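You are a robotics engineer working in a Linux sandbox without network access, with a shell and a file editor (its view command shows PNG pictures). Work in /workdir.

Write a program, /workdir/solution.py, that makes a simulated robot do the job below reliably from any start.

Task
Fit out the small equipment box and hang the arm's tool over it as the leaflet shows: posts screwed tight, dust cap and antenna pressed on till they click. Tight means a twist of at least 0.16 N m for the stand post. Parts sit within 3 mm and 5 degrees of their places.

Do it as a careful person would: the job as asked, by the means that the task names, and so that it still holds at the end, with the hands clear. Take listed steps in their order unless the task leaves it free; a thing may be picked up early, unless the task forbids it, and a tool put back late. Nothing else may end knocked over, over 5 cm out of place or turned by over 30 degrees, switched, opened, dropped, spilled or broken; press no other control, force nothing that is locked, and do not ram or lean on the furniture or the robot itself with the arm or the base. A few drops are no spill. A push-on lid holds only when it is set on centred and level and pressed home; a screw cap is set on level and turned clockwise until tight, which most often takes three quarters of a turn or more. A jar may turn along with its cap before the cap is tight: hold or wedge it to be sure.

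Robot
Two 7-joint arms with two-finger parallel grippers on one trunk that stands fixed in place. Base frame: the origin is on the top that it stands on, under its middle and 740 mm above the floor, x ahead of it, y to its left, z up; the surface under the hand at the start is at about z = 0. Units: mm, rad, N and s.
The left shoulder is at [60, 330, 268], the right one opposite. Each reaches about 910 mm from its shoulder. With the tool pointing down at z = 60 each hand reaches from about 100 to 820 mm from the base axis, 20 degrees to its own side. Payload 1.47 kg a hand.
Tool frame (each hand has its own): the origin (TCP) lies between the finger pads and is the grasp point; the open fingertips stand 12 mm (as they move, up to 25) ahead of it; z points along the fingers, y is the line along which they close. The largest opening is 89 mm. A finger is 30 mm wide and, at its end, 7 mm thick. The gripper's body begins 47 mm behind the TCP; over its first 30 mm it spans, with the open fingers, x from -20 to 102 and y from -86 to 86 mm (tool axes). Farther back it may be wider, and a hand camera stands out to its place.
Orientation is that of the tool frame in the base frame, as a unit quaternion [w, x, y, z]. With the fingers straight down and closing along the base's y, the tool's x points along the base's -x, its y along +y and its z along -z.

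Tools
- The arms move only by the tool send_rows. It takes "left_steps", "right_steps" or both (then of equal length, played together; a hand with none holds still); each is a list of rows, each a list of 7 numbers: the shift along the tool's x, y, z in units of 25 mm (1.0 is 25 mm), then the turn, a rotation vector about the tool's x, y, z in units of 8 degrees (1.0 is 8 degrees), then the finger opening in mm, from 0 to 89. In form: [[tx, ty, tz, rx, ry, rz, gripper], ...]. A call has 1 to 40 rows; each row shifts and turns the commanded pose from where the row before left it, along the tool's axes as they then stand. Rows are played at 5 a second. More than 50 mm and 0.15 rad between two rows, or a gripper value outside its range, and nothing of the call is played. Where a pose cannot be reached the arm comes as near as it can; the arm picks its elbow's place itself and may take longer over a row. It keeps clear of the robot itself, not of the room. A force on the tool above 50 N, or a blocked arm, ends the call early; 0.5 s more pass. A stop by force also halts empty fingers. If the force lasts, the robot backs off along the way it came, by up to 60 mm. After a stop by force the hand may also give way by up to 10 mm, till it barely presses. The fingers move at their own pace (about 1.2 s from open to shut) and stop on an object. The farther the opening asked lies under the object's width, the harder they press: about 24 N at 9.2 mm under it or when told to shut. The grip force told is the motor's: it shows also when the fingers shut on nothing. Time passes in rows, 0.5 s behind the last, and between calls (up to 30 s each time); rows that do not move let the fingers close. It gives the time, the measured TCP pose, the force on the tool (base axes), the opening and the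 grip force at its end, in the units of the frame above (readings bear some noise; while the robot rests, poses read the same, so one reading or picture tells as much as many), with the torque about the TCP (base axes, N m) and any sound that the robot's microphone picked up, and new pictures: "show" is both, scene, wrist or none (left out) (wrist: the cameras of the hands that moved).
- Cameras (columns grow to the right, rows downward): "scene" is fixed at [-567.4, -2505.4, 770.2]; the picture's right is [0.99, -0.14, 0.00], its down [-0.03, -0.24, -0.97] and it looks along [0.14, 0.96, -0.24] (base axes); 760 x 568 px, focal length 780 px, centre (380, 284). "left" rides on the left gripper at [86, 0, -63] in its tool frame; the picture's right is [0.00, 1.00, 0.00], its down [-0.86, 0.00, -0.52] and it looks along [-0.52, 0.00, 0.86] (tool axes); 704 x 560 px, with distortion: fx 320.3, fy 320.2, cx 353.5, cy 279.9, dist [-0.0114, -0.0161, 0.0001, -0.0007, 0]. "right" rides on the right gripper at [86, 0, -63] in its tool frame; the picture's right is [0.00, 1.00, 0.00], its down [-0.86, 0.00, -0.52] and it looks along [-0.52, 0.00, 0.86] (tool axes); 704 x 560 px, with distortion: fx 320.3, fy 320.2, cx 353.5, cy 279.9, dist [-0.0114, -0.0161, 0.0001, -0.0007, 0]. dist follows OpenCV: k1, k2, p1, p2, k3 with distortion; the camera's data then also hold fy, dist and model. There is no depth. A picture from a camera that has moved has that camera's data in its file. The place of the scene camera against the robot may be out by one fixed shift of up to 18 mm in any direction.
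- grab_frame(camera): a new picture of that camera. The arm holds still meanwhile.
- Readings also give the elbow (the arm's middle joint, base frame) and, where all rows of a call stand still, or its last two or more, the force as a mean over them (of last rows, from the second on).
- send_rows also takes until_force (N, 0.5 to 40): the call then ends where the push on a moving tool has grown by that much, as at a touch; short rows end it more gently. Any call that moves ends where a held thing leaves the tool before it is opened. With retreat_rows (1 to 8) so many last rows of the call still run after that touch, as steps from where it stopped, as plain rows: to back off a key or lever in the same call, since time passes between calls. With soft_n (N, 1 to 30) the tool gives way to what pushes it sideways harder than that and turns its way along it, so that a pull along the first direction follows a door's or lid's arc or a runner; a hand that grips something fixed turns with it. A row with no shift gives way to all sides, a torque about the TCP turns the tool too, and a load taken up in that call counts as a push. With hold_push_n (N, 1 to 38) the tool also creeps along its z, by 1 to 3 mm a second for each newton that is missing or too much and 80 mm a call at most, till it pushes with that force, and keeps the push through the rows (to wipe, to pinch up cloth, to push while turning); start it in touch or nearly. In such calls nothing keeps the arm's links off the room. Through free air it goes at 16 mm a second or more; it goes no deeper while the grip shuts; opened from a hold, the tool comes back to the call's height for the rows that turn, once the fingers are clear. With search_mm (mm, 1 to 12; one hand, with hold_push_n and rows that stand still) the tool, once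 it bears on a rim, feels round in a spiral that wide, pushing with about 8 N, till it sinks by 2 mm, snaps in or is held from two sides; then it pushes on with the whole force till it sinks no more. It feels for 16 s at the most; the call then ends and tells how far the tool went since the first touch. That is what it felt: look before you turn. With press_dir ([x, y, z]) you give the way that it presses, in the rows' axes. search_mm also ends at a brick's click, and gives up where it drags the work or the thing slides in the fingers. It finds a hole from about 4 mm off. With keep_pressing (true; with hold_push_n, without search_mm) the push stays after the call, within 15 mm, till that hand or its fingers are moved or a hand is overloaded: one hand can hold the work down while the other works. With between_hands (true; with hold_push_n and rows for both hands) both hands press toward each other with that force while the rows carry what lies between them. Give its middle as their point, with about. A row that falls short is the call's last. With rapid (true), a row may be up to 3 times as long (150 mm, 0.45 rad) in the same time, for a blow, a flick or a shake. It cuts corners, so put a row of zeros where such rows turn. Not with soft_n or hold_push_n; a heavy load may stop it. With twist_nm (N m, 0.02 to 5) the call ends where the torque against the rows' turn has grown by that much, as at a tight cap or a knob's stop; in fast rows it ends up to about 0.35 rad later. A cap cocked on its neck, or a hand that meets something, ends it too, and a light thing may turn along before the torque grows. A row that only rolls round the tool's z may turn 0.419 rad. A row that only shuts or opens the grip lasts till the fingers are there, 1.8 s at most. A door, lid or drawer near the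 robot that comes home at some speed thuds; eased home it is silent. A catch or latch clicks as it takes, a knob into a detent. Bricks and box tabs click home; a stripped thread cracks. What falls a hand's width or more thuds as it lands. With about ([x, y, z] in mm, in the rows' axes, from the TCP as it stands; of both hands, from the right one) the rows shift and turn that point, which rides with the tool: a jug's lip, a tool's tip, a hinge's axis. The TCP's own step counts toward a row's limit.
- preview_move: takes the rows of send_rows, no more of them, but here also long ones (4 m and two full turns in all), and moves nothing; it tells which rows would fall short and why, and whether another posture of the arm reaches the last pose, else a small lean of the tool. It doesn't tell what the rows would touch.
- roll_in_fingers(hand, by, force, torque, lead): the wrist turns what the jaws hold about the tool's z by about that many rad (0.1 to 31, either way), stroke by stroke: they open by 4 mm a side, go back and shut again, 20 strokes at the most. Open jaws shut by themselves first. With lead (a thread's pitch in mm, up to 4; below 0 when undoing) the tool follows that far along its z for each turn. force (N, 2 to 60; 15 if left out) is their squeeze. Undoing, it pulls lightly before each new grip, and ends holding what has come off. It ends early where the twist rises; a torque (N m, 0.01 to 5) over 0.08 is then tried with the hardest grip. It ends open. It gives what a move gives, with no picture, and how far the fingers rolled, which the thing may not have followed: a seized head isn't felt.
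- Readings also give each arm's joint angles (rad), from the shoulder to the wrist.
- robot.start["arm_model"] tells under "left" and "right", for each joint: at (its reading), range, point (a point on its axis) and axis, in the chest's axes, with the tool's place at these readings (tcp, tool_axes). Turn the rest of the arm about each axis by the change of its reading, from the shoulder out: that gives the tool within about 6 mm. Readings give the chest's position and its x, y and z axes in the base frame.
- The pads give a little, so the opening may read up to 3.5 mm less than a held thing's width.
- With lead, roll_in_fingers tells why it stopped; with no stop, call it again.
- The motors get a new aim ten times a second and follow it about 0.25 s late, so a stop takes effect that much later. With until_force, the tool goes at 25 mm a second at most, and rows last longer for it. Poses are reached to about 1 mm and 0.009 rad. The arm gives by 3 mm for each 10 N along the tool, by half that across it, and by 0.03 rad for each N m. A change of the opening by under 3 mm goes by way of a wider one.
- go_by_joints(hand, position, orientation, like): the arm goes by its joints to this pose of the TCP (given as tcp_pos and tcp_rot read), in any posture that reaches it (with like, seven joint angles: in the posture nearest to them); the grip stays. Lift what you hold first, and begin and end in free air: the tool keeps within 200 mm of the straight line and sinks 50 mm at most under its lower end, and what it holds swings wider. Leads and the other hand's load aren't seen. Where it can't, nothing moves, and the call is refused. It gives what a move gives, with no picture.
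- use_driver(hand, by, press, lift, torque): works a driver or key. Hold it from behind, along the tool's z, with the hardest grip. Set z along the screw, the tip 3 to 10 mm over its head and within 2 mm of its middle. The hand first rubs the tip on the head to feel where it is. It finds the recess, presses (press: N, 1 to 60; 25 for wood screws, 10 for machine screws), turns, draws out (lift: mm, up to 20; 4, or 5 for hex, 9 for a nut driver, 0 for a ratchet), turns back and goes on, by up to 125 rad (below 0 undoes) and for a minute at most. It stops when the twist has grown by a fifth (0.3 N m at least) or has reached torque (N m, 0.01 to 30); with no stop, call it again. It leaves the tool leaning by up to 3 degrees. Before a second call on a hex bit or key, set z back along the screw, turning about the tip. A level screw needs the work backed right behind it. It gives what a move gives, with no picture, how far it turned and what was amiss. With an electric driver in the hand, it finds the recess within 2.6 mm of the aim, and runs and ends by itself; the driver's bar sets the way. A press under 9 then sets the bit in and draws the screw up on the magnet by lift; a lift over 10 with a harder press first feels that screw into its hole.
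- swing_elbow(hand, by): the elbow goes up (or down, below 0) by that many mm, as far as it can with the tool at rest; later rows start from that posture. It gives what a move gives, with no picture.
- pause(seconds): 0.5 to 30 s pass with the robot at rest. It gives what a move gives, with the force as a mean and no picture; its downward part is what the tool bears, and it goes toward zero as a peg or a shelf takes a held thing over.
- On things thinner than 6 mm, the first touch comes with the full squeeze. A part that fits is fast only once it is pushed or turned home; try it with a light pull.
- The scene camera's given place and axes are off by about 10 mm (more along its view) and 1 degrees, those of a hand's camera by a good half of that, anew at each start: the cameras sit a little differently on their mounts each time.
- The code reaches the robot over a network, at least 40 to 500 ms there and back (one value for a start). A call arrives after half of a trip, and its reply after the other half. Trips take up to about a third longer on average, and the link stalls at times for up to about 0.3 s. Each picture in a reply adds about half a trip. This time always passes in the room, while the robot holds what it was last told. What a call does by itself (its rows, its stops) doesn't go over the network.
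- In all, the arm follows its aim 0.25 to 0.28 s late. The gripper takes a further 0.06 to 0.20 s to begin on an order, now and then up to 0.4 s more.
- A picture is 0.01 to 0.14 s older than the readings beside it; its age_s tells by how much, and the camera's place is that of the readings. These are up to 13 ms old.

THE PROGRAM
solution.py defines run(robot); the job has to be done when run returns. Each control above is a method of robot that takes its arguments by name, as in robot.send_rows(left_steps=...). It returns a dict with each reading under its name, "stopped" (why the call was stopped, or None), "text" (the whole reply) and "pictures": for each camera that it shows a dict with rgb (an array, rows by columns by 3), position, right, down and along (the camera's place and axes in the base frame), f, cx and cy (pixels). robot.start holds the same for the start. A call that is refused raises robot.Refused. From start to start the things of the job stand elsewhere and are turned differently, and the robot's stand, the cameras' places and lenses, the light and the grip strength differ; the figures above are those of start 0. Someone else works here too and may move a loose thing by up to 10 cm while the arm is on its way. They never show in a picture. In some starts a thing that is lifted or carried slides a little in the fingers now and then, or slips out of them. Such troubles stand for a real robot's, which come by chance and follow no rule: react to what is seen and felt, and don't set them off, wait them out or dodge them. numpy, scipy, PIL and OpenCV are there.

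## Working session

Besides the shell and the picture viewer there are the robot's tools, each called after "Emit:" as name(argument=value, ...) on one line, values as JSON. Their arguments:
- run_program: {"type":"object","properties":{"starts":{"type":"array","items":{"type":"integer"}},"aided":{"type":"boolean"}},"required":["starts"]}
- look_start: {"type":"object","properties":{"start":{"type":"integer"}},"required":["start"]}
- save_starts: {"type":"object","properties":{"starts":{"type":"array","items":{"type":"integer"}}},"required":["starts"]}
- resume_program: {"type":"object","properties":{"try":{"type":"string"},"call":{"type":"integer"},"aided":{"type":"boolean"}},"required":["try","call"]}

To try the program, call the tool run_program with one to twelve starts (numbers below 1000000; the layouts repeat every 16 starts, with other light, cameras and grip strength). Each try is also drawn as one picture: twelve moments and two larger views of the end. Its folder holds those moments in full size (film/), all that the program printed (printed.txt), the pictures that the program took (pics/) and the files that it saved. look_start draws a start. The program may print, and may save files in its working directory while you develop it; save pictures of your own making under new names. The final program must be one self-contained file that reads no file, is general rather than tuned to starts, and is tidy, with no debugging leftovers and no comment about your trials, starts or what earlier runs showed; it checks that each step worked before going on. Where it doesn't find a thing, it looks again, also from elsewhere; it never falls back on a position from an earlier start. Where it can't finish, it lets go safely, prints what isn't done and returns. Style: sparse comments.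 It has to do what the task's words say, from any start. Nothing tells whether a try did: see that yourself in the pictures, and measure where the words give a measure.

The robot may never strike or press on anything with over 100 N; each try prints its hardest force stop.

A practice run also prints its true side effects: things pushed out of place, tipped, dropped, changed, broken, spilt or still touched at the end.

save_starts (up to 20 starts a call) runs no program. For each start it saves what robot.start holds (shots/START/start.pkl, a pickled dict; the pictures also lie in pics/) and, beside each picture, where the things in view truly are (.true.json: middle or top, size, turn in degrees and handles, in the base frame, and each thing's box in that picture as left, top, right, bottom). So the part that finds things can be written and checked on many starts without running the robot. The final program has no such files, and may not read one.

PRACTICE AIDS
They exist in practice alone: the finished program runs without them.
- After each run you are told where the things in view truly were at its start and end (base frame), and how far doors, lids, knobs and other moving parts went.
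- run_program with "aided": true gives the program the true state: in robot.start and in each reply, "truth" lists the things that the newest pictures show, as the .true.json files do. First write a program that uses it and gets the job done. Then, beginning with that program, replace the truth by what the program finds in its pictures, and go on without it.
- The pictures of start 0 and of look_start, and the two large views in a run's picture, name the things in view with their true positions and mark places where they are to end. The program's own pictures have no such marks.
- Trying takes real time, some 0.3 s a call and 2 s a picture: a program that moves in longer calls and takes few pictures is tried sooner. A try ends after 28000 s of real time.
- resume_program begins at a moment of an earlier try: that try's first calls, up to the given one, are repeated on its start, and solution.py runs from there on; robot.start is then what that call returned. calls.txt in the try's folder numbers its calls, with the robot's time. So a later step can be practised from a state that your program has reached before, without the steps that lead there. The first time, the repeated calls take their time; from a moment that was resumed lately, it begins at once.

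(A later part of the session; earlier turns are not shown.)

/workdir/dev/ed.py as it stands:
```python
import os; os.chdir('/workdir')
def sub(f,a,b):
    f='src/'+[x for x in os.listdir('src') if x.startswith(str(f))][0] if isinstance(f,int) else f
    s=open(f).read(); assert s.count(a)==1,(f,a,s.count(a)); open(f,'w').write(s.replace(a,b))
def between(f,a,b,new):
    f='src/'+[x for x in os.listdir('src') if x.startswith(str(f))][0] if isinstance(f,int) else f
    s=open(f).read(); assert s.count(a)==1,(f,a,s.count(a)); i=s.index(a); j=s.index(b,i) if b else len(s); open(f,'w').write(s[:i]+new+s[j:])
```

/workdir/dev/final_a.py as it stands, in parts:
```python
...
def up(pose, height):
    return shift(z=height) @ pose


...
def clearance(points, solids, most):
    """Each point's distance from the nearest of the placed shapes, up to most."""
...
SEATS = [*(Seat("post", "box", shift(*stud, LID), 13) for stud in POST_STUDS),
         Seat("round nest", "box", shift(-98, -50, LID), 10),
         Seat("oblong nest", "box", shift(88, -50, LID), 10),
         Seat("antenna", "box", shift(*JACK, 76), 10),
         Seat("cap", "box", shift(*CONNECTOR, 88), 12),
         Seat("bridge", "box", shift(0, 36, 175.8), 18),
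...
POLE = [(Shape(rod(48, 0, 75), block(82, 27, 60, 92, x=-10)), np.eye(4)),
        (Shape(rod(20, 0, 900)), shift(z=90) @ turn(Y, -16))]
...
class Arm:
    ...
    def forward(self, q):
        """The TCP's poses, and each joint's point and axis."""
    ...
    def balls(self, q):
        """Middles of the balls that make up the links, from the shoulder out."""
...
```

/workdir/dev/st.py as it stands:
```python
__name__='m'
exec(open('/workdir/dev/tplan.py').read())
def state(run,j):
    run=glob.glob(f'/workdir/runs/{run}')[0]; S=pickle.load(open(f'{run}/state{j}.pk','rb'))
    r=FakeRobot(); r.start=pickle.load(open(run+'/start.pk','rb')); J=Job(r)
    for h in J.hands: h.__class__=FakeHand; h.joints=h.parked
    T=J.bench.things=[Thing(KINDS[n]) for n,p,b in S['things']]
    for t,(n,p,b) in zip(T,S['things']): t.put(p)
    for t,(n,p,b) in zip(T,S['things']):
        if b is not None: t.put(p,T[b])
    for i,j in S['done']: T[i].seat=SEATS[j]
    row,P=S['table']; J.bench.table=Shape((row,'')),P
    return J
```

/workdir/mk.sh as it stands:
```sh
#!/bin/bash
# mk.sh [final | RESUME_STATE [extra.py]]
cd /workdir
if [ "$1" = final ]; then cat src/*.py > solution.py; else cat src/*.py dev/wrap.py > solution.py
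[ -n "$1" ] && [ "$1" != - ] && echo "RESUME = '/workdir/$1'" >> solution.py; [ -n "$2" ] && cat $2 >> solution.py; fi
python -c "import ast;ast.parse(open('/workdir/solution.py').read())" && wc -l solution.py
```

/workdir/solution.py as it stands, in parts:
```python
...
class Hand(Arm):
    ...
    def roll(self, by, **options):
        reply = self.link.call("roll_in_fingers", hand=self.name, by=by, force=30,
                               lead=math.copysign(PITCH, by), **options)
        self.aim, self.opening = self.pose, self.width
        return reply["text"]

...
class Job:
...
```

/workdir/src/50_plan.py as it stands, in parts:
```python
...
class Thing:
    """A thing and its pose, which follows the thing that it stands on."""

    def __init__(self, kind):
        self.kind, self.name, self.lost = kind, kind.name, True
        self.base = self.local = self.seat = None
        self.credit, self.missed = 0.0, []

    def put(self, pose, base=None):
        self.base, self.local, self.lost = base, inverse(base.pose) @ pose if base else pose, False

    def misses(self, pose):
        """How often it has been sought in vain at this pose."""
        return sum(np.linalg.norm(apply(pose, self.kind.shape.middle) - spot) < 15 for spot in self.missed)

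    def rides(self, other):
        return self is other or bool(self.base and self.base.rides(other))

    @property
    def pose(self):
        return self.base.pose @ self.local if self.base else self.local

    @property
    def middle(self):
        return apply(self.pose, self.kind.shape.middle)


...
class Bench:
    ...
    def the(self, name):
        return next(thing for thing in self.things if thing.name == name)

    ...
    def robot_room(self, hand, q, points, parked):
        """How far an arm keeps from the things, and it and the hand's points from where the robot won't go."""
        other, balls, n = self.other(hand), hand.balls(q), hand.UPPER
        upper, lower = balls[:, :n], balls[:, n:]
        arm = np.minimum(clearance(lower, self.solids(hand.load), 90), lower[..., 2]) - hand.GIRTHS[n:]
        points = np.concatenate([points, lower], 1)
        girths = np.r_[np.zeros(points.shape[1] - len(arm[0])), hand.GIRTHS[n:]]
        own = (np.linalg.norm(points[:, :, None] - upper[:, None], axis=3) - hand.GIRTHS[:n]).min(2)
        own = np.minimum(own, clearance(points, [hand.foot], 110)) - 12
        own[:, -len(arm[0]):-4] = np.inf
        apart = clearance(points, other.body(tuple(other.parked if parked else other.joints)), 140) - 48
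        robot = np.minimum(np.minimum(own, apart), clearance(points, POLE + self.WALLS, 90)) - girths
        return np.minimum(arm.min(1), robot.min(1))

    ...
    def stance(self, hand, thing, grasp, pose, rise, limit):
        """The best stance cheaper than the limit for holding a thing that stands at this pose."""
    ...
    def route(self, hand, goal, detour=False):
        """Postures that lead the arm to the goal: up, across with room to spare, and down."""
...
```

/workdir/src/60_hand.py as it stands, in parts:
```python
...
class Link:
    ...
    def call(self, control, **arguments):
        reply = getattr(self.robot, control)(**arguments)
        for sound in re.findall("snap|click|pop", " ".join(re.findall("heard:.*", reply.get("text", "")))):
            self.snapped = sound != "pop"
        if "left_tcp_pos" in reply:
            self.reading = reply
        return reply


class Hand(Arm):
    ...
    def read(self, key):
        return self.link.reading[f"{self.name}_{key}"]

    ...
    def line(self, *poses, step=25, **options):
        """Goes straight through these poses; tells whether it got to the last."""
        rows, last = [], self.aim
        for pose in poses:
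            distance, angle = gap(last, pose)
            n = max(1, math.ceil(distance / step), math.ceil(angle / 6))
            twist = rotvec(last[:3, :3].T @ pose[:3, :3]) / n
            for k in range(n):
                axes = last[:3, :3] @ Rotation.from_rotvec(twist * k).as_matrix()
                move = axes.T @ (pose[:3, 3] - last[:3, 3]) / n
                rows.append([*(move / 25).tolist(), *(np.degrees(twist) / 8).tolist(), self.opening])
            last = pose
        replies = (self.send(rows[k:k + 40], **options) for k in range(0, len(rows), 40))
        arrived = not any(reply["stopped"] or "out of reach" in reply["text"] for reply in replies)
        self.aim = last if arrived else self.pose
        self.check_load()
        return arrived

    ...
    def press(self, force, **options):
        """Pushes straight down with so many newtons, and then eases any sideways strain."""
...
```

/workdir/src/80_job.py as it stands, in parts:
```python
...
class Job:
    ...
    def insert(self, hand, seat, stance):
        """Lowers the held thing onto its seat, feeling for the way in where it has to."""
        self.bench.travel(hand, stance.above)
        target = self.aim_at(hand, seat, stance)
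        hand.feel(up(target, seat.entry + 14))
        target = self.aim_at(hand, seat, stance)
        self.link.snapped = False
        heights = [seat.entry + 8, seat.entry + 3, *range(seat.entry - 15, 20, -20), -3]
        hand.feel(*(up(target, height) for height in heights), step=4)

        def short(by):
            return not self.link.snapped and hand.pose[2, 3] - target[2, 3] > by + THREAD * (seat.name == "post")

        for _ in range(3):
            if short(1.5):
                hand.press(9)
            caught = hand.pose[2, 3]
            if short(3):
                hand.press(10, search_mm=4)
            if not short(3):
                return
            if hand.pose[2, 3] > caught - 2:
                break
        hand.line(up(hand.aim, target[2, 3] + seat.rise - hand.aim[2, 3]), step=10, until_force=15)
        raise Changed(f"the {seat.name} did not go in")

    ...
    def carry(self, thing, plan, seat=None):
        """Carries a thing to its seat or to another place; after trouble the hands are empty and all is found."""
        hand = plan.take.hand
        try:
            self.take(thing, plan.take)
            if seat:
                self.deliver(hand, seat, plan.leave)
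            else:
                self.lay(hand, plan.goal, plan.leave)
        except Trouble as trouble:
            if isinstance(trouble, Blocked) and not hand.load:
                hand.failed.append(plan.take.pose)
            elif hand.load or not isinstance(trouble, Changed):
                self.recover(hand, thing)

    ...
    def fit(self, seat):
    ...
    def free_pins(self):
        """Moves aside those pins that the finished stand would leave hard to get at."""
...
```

View /workdir/pics/m.png

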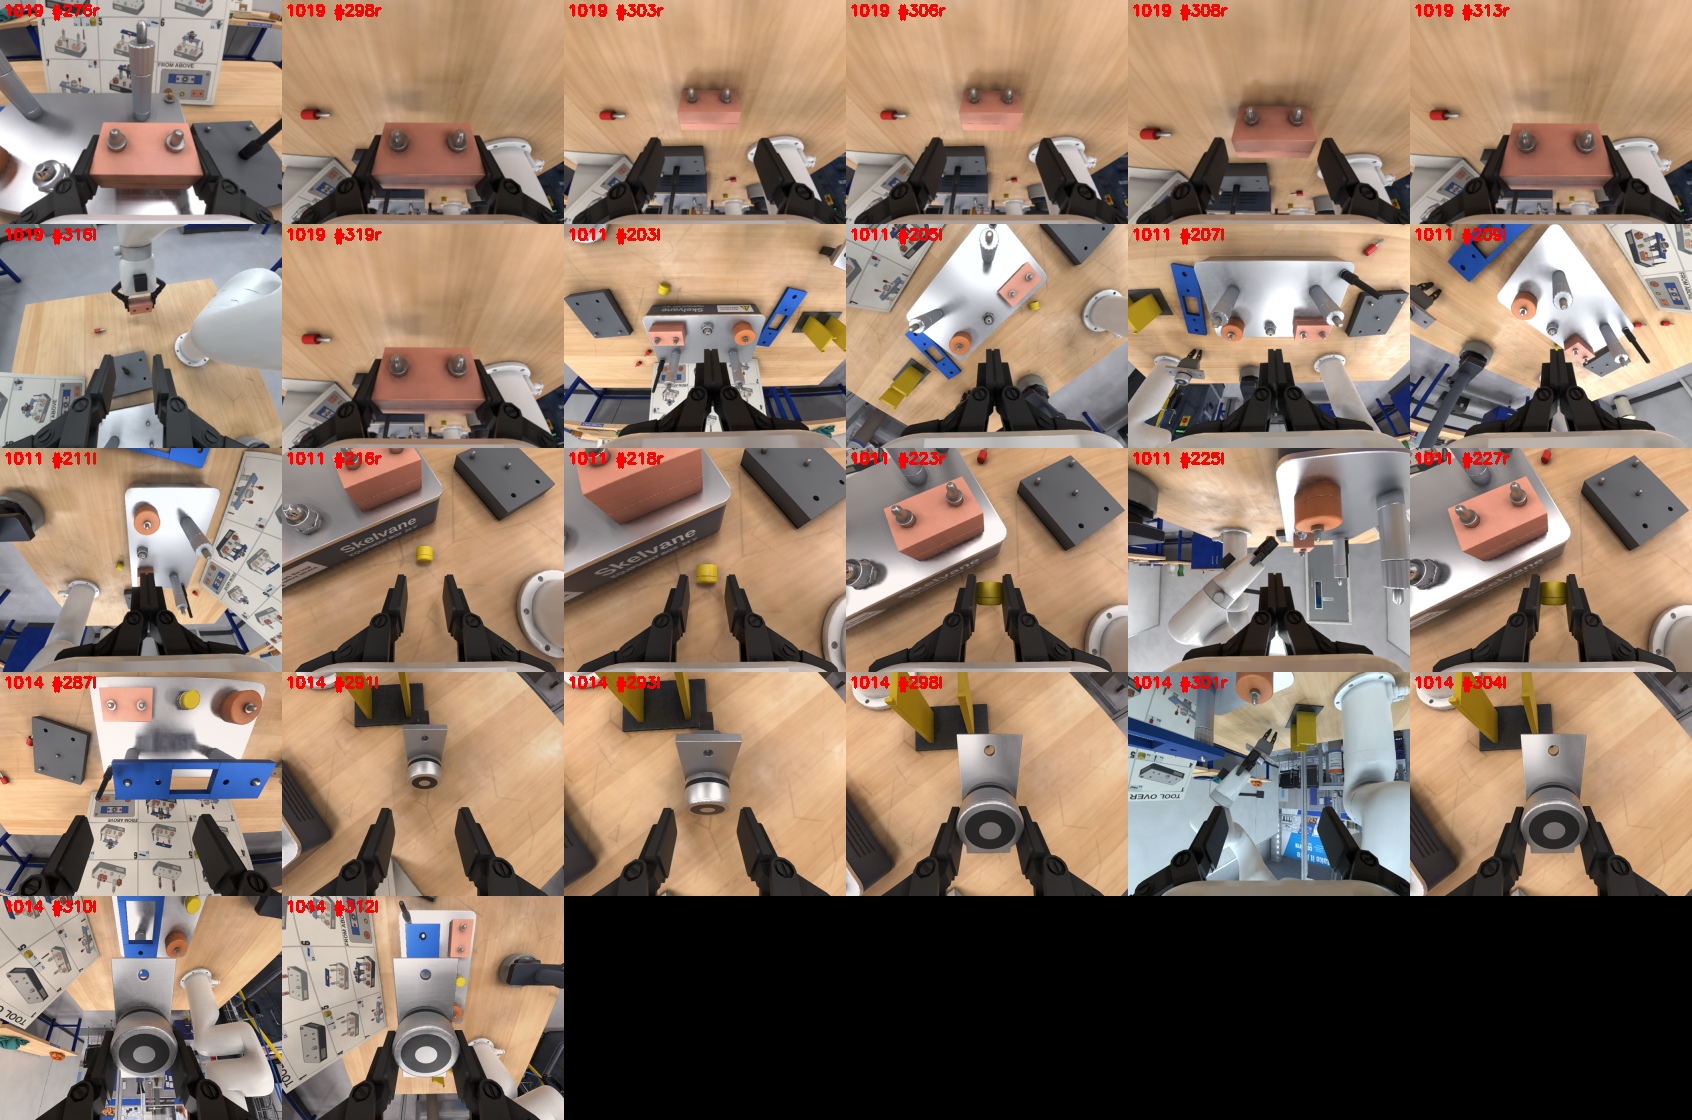

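```bash
cd /workdir && grep -h "twist_nm" runs/03[234]*/log.txt | head -4 | cut -c1-330; grep -h "twist_nm" runs/03[234]*/log.txt | wc -l; grep -h "twist_nm" runs/03[234]*/log.txt | grep -c "torque grew"; grep -h " roll " runs/034*/log.txt | head -4 | cut -c1-330; grep -n "moment" dev/wrap.py | head
```

```text
- #102 send l t250 (396.4 194.7 171.4) F(0 -1.6 0.3) w25.5 {'twist_nm': 0.23} stopped in row 30 (left hand): the torque grew by the amount asked; the commanded pose is now the measured one
- #129 send r t362 (395.7 24.7 171.3) F(-0.9 0.4 -0.8) w25.8 {'twist_nm': 0.23} stopped in row 25 (right hand): the torque grew by the amount asked; the commanded pose is now the measured one
- #95 send r t233 (395.9 94.9 168.8) F(-0.5 -0.5 0) w25.7 {'twist_nm': 0.23}
- #98 send r t256 (396 95.1 168.8) F(0.4 -0.7 0.1) w25.5 {'twist_nm': 0.23} stopped in row 3 (right hand): the torque grew by the amount asked; the commanded pose is now the measured one
95
67
- #128 roll r t282 (396.1 94.8 170.7) F(-0.3 0 -0.3) w41.1 {'by': 18} fingers rolled: 17.994 strokes: 7
- #131 roll r t312 (396.2 95.1 170.6) F(1.1 -0.2 -0.2) w40.3 {'by': 6} fingers rolled: 0.017 strokes: 2 stopped: the twist at the wrist rose to the torque asked for
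- #174 roll r t453 (396.1 -74.4 168.9) F(-0.7 0.8 -0.3) w38.9 {'by': 18} fingers rolled: 17.994 strokes: 7
- #146 roll r t377 (395.9 -105.1 170.7) F(-0.2 -0.2 -0.3) w40.5 {'by': 18} fingers rolled: 17.994 strokes: 7
```

```bash
cd /workdir && for f in runs/0[23]*/log.txt; do grep -H "^+ carry oblong nest .* l[1-9][0-9]* " $f | cut -c6-150; done | tail -20; python3 - <<'E'
import glob,cv2,numpy as np,json
d='runs/035_start1019'
G=[int(l.split()[0]) for l in open(d+'/calls.txt') if 'grab_frame' in l]
p=sorted(f for f in glob.glob(d+'/pics/*.png') if '/000_' not in f)
m=dict(zip(G,p))
for g in (274,276): print(m[g],open(m[g][:-3]+'json').read()[:150])
cv2.imwrite('pics/m.png',np.hstack([cv2.imread(m[g]) for g in (274,276)]))
E
```

```text
028_start42/log.txt:+ carry oblong nest (320.3 -424.7 22.5) y126 l90 right tilt 30 w77 cost 6.1+1.6+1.9   #199 cpu 75
033_start82/log.txt:+ carry oblong nest (160.9 136.4 22.3) y29 l90 right tilt 60 w77 cost 12.3+2.3+8.0   #156 cpu 110
033_start87/log.txt:+ carry oblong nest (305.2 -35.5 80) y-88 l27 left tilt 15 w77 cost 6.6+2.1+0.3   #214 cpu 144
034_start133/log.txt:+ carry oblong nest (214.3 -46.7 22.3) y23 l90 right tilt 45 w77 cost 12.6+6.8+0.7   #218 cpu 217
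runs/035_start1019/pics/310_right.png {"position": [214.8, -128.9, 246.8], "right": [0.0038, -1.0, -0.0004], "down": [-0.7228, -0.0025, -0.6911], "along": [0.6911, 0.0029, -0.7228], "f": 3
runs/035_start1019/pics/312_right.png {"position": [215.9, -128.2, 213.1], "right": [-0.0046, -1.0, -0.0001], "down": [-0.7217, 0.0034, -0.6922], "along": [0.6922, -0.0031, -0.7218], "f": 
```

View /workdir/pics/m.png

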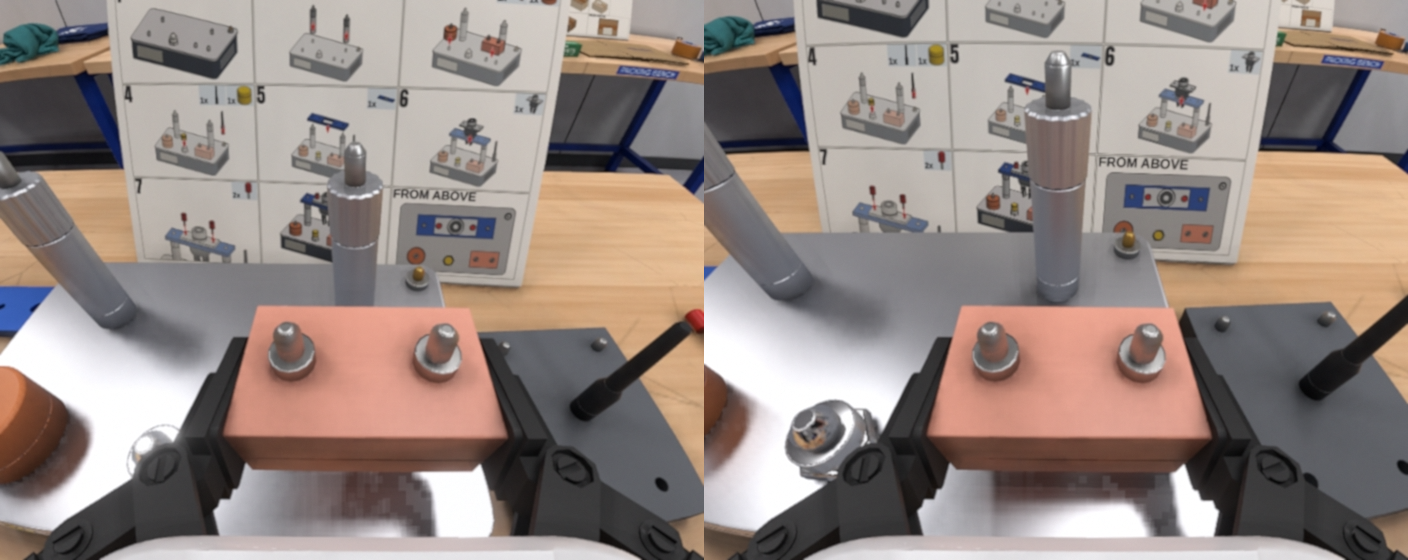

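```bash
cd /workdir && cat src/*.py > solution.py && cat >> solution.py <<'E'


def run(robot):
    s = robot.start
    print([l for l in s["text"].split("\n") if not l.startswith("left") and "chest" not in l][:14])
    job = Job.__new__(Job)
    r = robot.grab_frame(camera="right")
    print([(t.get("name"), t.get("middle")) for t in r.get("truth", []) if "nest" in str(t.get("name")) or "box" in str(t.get("name"))])
    r = robot.send_rows(right_steps=[[0, 0, 0, 0, 0, 0, 0]] * 4, hold_push_n=10, search_mm=4,
                        press_dir=(-Rotation.from_quat(np.roll(s["right_tcp_rot"], -1)).as_matrix()[2]).tolist(), show="wrist")
    print([l for l in r["text"].split("\n") if not l.startswith("left") and "chest" not in l][:14])
    print([(t.get("name"), t.get("middle")) for t in r.get("truth", []) if "nest" in str(t.get("name"))])
E
```

```text
(no output)
```

Emit:
resume_program(try="035_start1019", call=280, aided=true)

```text
start 1019: the program ran to its end; ended at 732 s after 2 calls; force stops 0; side effects: ts oblong is still touched; picture: runs/036_start1019/film.png
truly, at the start (base frame, mm): small round nest middle [126.0, 18.0, 27.0], turned -109.0 degrees; small oblong nest middle [44.0, -197.0, 27.0], turned -107.0 degrees; red lock pin middle [139.0, -68.0, 8.0], turned 78.0 degrees; red lock pin middle [135.0, -116.0, 8.0], turned -69.0 degrees; tool bridge middle [397.0, 273.0, 6.0], turned 90.0 degrees; gripper tool middle [185.0, 329.0, 65.0], turned -90.0 degrees; yellow dust cap middle [124.0, 151.0, 10.0], turned -134.0 degrees; stub antenna middle [298.0, -287.0, 77.0], turned -87.0 degrees; stand post middle [346.0, -244.0, 88.0], turned -87.0 degrees; stand post middle [350.0, -324.0, 88.0], turned -87.0 degrees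; tool stand leaflet middle [547.0, -97.0, 133.0], turned -94.0 degrees; small equipment box middle [310.0, -40.0, 50.0], turned -90.0 degrees; peg block middle [298.0, -287.0, 19.0], turned -87.0 degrees; transit cradle middle [290.0, 320.0, 53.0], turned -90.0 degrees
truly, at the end (base frame, mm): small round nest middle [260.0, 58.0, 97.0], turned -94.0 degrees; small oblong nest middle [262.0, -130.0, 109.0], turned 89.0 degrees; red lock pin middle [380.0, -461.0, 8.0], turned 90.0 degrees; tool bridge middle [397.0, 273.0, 6.0], turned 90.0 degrees; gripper tool middle [185.0, 329.0, 65.0], turned -90.0 degrees; yellow dust cap middle [124.0, 151.0, 10.0], turned -134.0 degrees; stub antenna middle [298.0, -286.0, 77.0], turned -87.0 degrees; stand post middle [346.0, 45.0, 132.0], turned -70.0 degrees; stand post middle [346.0, -125.0, 132.0], turned -34.0 degrees; small equipment box middle [310.0, -40.0, 50.0], turned -90.0 degrees; peg block middle [298.0, -286.0, 19.0], turned -87.0 degrees; tool stand leaflet middle [547.0, -97.0, 133.0], turned -94.0 degrees; transit cradle middle [290.0, 320.0, 53.0], turned -90.0 degrees
['clock: 730.7', 'right_tcp_pos: [256.0, -129.8, 102.5]', 'right_tcp_rot: [0.003, 0.792, -0.003, 0.61]', 'right_wrist_force: [0.1, 0.8, -2.0]', 'right_moment: [0.04, 0.02, 0.04]', 'right_grip_width: 76.9', 'right_grip_force: 27.5', 'right_joint angles: [2.21, 0.789, -0.227, 2.747, 1.901, -1.014, 0.311]', 'right_elbow: [-74.1, -126.7, 436.8]', "right joints allow a turn about the tool's z of: [0.0, -0.698]", 'the right forearm leant on something, up to 36 N', 'hardest press of base, trunk or arm so far: 35 N', 'stops so far: 1', "stopped in row 1 (right hand): the arm was blocked (forearm on the robot's body); the commanded pose is now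 the measured one"]
[('small round nest', None), ('small oblong nest', None), ('small equipment box', None)]
['clock: 731.7', 'right_tcp_pos: [256.0, -129.8, 102.5]', 'right_tcp_rot: [0.003, 0.792, -0.003, 0.61]', 'right_wrist_force: [0.5, 0.7, -1.1]', 'right_mean force: [0.75, -0.31, -1.26]', 'right_moment: [0.01, 0.0, 0.0]', 'right_grip_width: 76.9', 'right_grip_force: 27.9', 'right_joint angles: [2.21, 0.789, -0.227, 2.745, 1.901, -1.014, 0.311]', 'right_elbow: [-74.1, -126.7, 436.8]', "right joints allow a turn about the tool's z of: [0.0, -0.698]", 'the right forearm leant on something, up to 19 N', 'hardest press of base, trunk or arm so far: 35 N', 'stops so far: 2']
[('small round nest', None), ('small oblong nest', None)]
```

```bash
cd /workdir && ./mk.sh >/dev/null; export OMP_NUM_THREADS=1; grep -H -i "leant\|was blocked\|robot's body\|hardest press" runs/*/log.txt runs/*/printed.txt | cut -c6-260 | head -30; grep -n "text" dev/wrap.py | head; cat > /tmp/t.py <<'E'
exec(open('/workdir/dev/st.py').read())
J=state('034_start123',2); h=J.hands[1]; B=J.bench
q=np.array([[2.21, 0.789, -0.227, 2.747, 1.901, -1.014, 0.311]])
T,P,A=h.forward(q); print(T[0,:3,3].round(),P[0].round(),h.low,h.high)
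b=h.balls(q)[0]
for i,(p,g) in enumerate(zip(b,h.GIRTHS)): print(i,p.round(),g,(clearance(p[None],POLE,300)-g).round(),(clearance(p[None],[h.foot],300)-g).round(), (np.linalg.norm(b[:5]-p,axis=1)-52-g).round())
E
python3 /tmp/t.py; ls runs/036_start1019/film | tail -3
```

```text
014_start1/log.txt:pole -60 30 left hand would fall short: row 16, 17, 18, 19, 20, 21 (row 16: the arm would meet the robot's body; short by 15.0 mm and 0.0 rad; no clear posture reaches the last pose from here) {'stopped': None, 'left hand would fall sho
018_start4/log.txt:! #432 send l t853 (329.4 -203.3 174.5) F(-0.5 0 -0.9) w15.4  the left forearm leant on something, up to 14 N stops so far: 1 stopped in row 7 (left hand): the arm was blocked; the commanded pose is now the measured one
024_start4/log.txt:! #36 go_b l t854 (-21 845.5 640.6) F(-0.2 -1.4 -4.4) w15.8  stops so far: 3, the hardest at 53 N stopped (left hand): the arm was blocked; the commanded pose is now the measured one q (-0.9 -0.6 -0.6 1.9 -0.8 0.6 0.6) (-0.7 -0.5 -0.2 1
004_start0/printed.txt:      | left hand out of reach, approached as far as the arm can: row 1 (row 1: the arm would meet the robot's body; short by 7.0 mm and 0.052 rad)
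036_start1019/printed.txt:['clock: 730.7', 'right_tcp_pos: [256.0, -129.8, 102.5]', 'right_tcp_rot: [0.003, 0.792, -0.003, 0.61]', 'right_wrist_force: [0.1, 0.8, -2.0]', 'right_moment: [0.04, 0.02, 0.04]', 'right_grip_width: 76.9', 'right_grip_force: 27.5
036_start1019/printed.txt:['clock: 731.7', 'right_tcp_pos: [256.0, -129.8, 102.5]', 'right_tcp_rot: [0.003, 0.792, -0.003, 0.61]', 'right_wrist_force: [0.5, 0.7, -1.1]', 'right_mean force: [0.75, -0.31, -1.26]', 'right_moment: [0.01, 0.0, 0.0]', 'right_gr
26:            extra = [l[:130] for l in r['text'].split('\n') if l and not l.startswith(('left_', 'right_', 'clock', 'chest', 'head', 'left joints', 'right joints'))]
[ 256. -130.  103.] [[  60. -330.  268.]
 [  60. -330.  268.]
 [ -64. -163.  474.]
 [ -76. -127.  438.]
 [  -2. -151.   96.]
 [  -2. -151.   96.]
 [ 111. -129.  141.]] [-3.05 -2.02 -3.05 -0.05 -3.05 -1.66 -3.05] [3.05 2.06 3.05 3.16 3.05 3.11 3.05]
0 [ 100. -300.  268.] 52 [248.] [-50.] [-104.   -4.   -3.   65.  136.]
1 [  20. -360.  268.] 52 [248.] [-50.] [  -4. -104.   -3.   65.  136.]
2 [  23. -280.  330.] 52 [221.] [-19.] [  -3.   -3. -104.  -31.   43.]
3 [  -8. -238.  381.] 52 [177.] [53.] [  65.   65.  -31. -104.  -31.]
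4 [ -39. -196.  433.] 52 [132.] [126.] [ 136.  136.   43.  -31. -104.]
5 [ -41. -109.  444.] 52 [51.] [191.] [192. 209. 111.  43. -16.]
6 [-111. -145.  432.] 52 [74.] [191.] [205. 196. 111.  43. -16.]
7 [-95. -70. 378.] 46 [5.] [220.] [223. 233. 147.  91.  51.]
8 [-76. -86. 322.] 46 [21.] [186.] [184. 197. 120.  79.  63.]
9 [ -58. -102.  265.] 46 [37.] [162.] [155. 171. 107.  87.  95.]
10 [ -39. -119.  209.] 46 [53.] [139.] [138. 157. 113. 114. 139.]
11 [ -20. -135.  152.] 46 [69.] [117.] [137. 158. 135. 154. 190.]
12 [   1. -184.  106.] 44 [96.] [65.] [126. 143. 148. 185. 234.]
13 [  -4. -118.   85.] 44 [26.] [130.] [182. 208. 199. 224. 262.]
14 [  17. -128.  166.] 44 [69.] [115.] [121. 157. 128. 148. 186.]
15 [  64. -128.  153.] 44 [74.] [110.] [114. 166. 140. 167. 210.]
09_502s.png
10_635s.png
11_732s.png
```

View /workdir/runs/036_start1019/film.png

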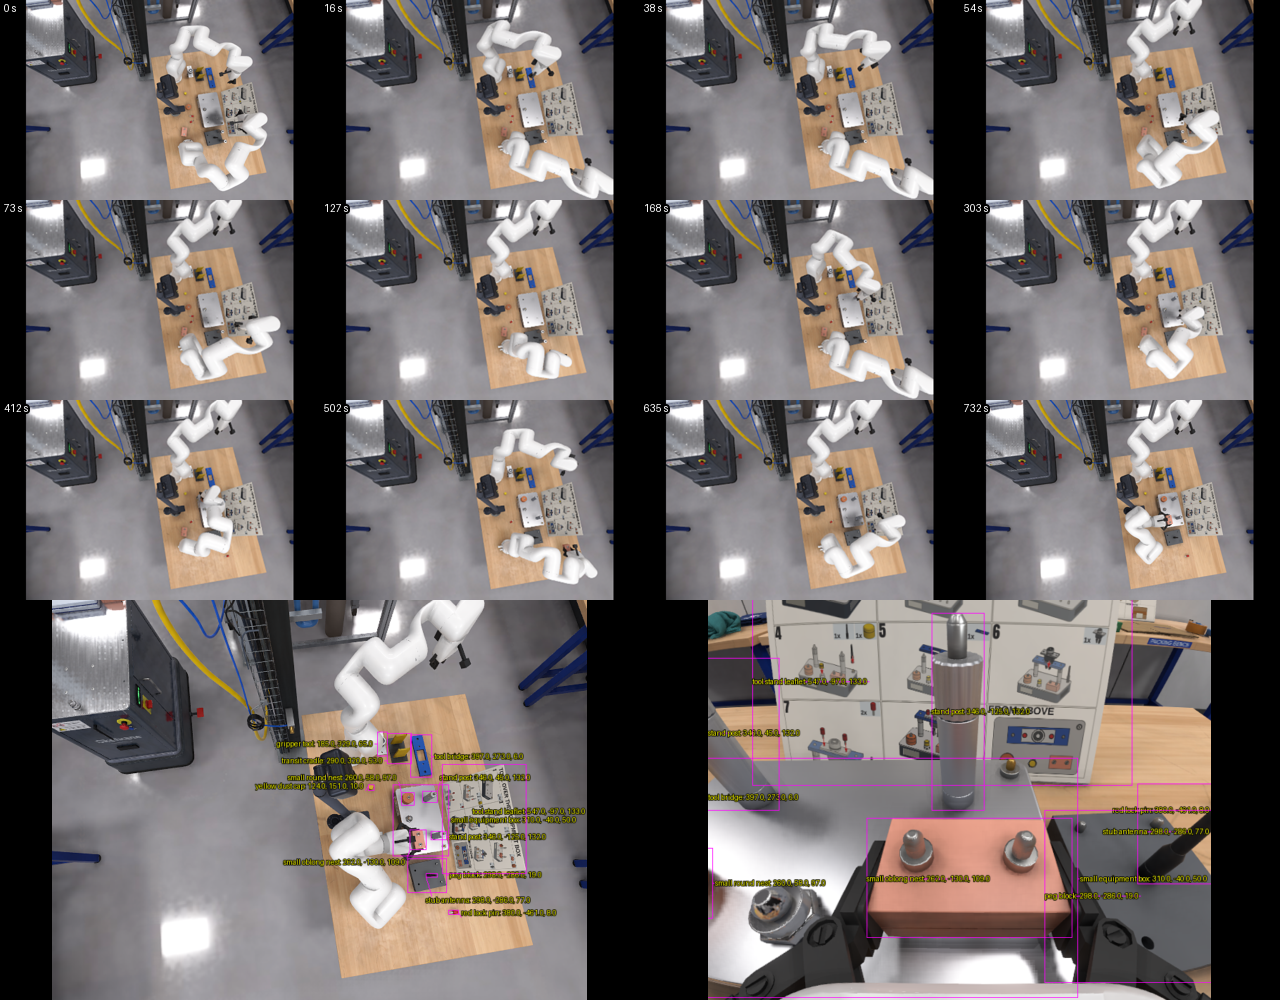

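```bash
cd /workdir && cat dev/tplan.py | head -70; ls runs/*/stateS.pk | sed 's/runs.//;s/.stateS.pk//' | awk -F_start '{a[$2%16]=$0} END{for(i=0;i<16;i++) printf "%d:%s ",i,a[i]}'
```

```text
import glob
exec(open('/workdir/dev/off.py').read())
for _f in sorted(glob.glob('/workdir/src/[6-8]*.py')): exec(compile(open(_f).read(),_f,'exec'))
import sys; sys.path.insert(0,'/workdir/dev')
import lay
class FakeHand(Hand):
    joints=None; width=40
class FakeRobot: pass
def setup(run):
    V,truth=loadviews(run); truth+=[t for t in lay.things(int(run[-2:])%16) if not any(o['name']==t['name'] and np.linalg.norm(np.subtract(t['centre'],o['centre']))<35 for o in truth)]
    r=FakeRobot(); r.start=pickle.load(open(run+'/start.pk','rb')); J=Job(r)
    for h in J.hands: h.__class__=FakeHand; h.joints=h.parked
    seen=set()
    for t in truth:
        n,T=truepose(t)
        if n=='leaflet' and n in seen: continue
        seen.add(n); th=Thing(KINDS[KN.get(n,n)]); th.put(T); J.bench.things.append(th)
    V=list(V.values()); [balance(c,[v for v in V if v.camera is c]) for c in {id(v.camera):v.camera for v in V}.values()]; J.bench.table=Votes(V).table()
    J.out=[]; J.t=time.time()
    def carry(th,p,seat=None):
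        b=J.bench; a,c=p[:2]; h=a.hand; tp=time.time()-J.t; t=time.time()
        for o in J.hands:
            if o is not h: o.joints=o.parked
        h.width=a.grasp.opening; r1=b.route(h,a.behind)
        h.joints=a.above; h.load=th; h.grasp=a.grasp; h.width=a.grasp.width; r2=b.route(h,c.above)
        h.load=None; h.joints=c.behind; th.put(p.goal,seat and b.the(seat.base)); th.seat=seat; r3=b.route(h,h.parked); tr=time.time()-t
        rs=[len(r) if r else '!!' for r in (r1,r2,r3)]
        if p.cost>9 or not seat or '!!' in rs or tp>8 or tr>5 or max(rs)>6:
            J.out.append(f"{th.name[:4]} {h.name[0]} t{180-lean(a.grasp.pose):.0f} w{a.grasp.width} {a.grasp.cost:.0f}+{a.cost:.0f}+{c.cost:.0f} r{rs}"+' flip'*int(min(a.at[5],c.at[5])<0)+f' {tp:.0f}s/{tr:.0f}s'+('' if seat else f' VIA'))
        J.t=time.time()
    J.carry=carry
    return J
if __name__=='__main__':
  for i in sys.argv[1:]:
    J=setup(RUNS[int(i)]); t0=time.time(); J.free_pins(); J.out.append(f'built from {time.time()-t0:.0f}s'); J.t=time.time()
    try:
        for seat in SEATS: J.fit(seat)
    except Hopeless as e: J.out.append(f'!!{e}')
    print(i,' | '.join(J.out),f'{time.time()-t0:.0f}s',flush=True)
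0:033_start80 1:033_start81 2:034_start130 3:034_start131 4:033_start84 5:034_start133 6:034_start134 7:033_start87 8:034_start120 9:034_start121 10:034_start122 11:034_start123 12:034_start124 13:034_start125 14:034_start126 15:034_start127 
```

```bash
cd /workdir && export OMP_NUM_THREADS=1 OPENBLAS_NUM_THREADS=1 && cp -r src dev/src_035 && cat > /tmp/e.py <<'E'
exec(open('/workdir/dev/ed.py').read())
sub(50,'''        robot = np.minimum(np.minimum(own, apart), clearance(points, POLE + self.WALLS, 90)) - girths
''','''        fixed = clearance(points, POLE + self.WALLS, 110) - girths / 2
        robot = np.minimum(np.minimum(own, apart), fixed) - girths
''')
sub(60,'''    @property
    def load_pose(self):
''','''    @property
    def leaning(self):
        """Whether the last reply told of the arm itself touching something."""
        return bool(re.search("leant on|arm was blocked", self.link.reading.get("text", "")))

    @property
    def load_pose(self):
''')
sub(60,'''        arrived = not any(reply["stopped"] or "out of reach" in reply["text"] for reply in replies)
''','''        arrived = not any(reply["stopped"] or self.leaning or "out of reach" in reply["text"] for reply in replies)
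''')
sub(80,'''            if short(1.5):
''','''            if short(1.5) and not hand.leaning:
''')
sub(80,'''            if short(3):
                hand.press(10''','''            if short(3) and not hand.leaning:
                hand.press(10''')
sub(80,'''        hand.line(up(hand.aim, target[2, 3] + seat.rise''','''        hand.failed += [stance.pose] * hand.leaning
        hand.line(up(hand.aim, target[2, 3] + seat.rise''')
sub(80,'''        except Trouble as trouble:
            if isinstance(trouble, Blocked) and not hand.load:
''','''        except Trouble as trouble:
            print(f"Trying again: {trouble}.")
            if isinstance(trouble, Blocked) and not hand.load:
''')
sub(60,'''        if "left_tcp_pos" in reply:
''','''        for contact in re.findall(".*leant on.*", reply.get("text", "")):
            print(f"Warning: {contact}.")
        if "left_tcp_pos" in reply:
''')
E
python3 /tmp/e.py && cat > dev/tlay.py <<'E'
exec(open('/workdir/dev/st.py').read())
for run in sys.argv[1:]:
    J=state(run,'S'); J.out=[]; b=J.bench; t0=time.time()
    def carry(th,p,seat=None):
        a,c=p[:2]; h=a.hand
        for o in J.hands:
            if o is not h: o.joints=o.parked
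        h.width=a.grasp.opening; r1=b.route(h,a.behind)
        h.joints=a.above; h.load=th; h.grasp=a.grasp; h.width=a.grasp.width; r2=b.route(h,c.above)
        h.load=None; h.joints=c.behind; th.put(p.goal,seat and b.the(seat.base)); th.seat=seat; r3=b.route(h,h.parked)
        bad=not(r1 and r2 and r3); g=min((clearance(h.balls(s.at[None]),POLE,200)-h.GIRTHS).min() for s in (a,c))
        if p.cost>14 or bad or g<55: J.out.append(f"{th.name[:4]} {h.name[0]} w{a.grasp.width} {a.grasp.cost:.0f}+{a.cost:.0f}+{c.cost:.0f} g{g:.0f}"+' NOROUTE'*bad+' V'*(not seat))
    J.carry=carry; J.free_pins()
    try:
        for seat in SEATS: J.fit(seat)
    except Hopeless as e: J.out.append(f'!!{e}')
    print(int(run.split('start')[1])%16,' | '.join(J.out),f'{time.time()-t0:.0f}s',flush=True)
E
(timeout 250 python3 dev/tlay.py 034_start134 034_start120 034_start124 034_start126 033_start81 033_start84 034_start121 033_start80 > /tmp/a.txt 2>&1 &  timeout 250 python3 dev/tlay.py 034_start123 034_start125 034_start127 034_start131 034_start133 033_start87 034_start122 034_start130 > /tmp/b.txt 2>&1; wait); cat /tmp/a.txt /tmp/b.txt
```

```text
6 pin r w16 5+6+0 g70 V | pin r w41 15+14+0 g148 V 68s
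8 pin r w16 8+5+1 g82 V 24s
12 pin r w41 10+4+0 g148 V 56s
14 pin r w16 4+0+3 g134 V | pin r w41 10+3+0 g148 V 55s
11 oblo r w45 5+8+3 g74 | pin l w16 5+3+1 g50 71s
13  50s
15 pin r w41 10+1+0 g148 V 26s
3  34s
5 pin r w16 11+4+1 g64 V 28s
7  19s
```

```bash
cd /workdir && ./mk.sh final && awk 'length>120{print FILENAME": "FNR}' solution.py; diff dev/final_a.py solution.py | grep -c '^[<>]'; cp solution.py dev/final_b.py; grep -c "def run" solution.py
```

```text
2128 solution.py
18
1
```

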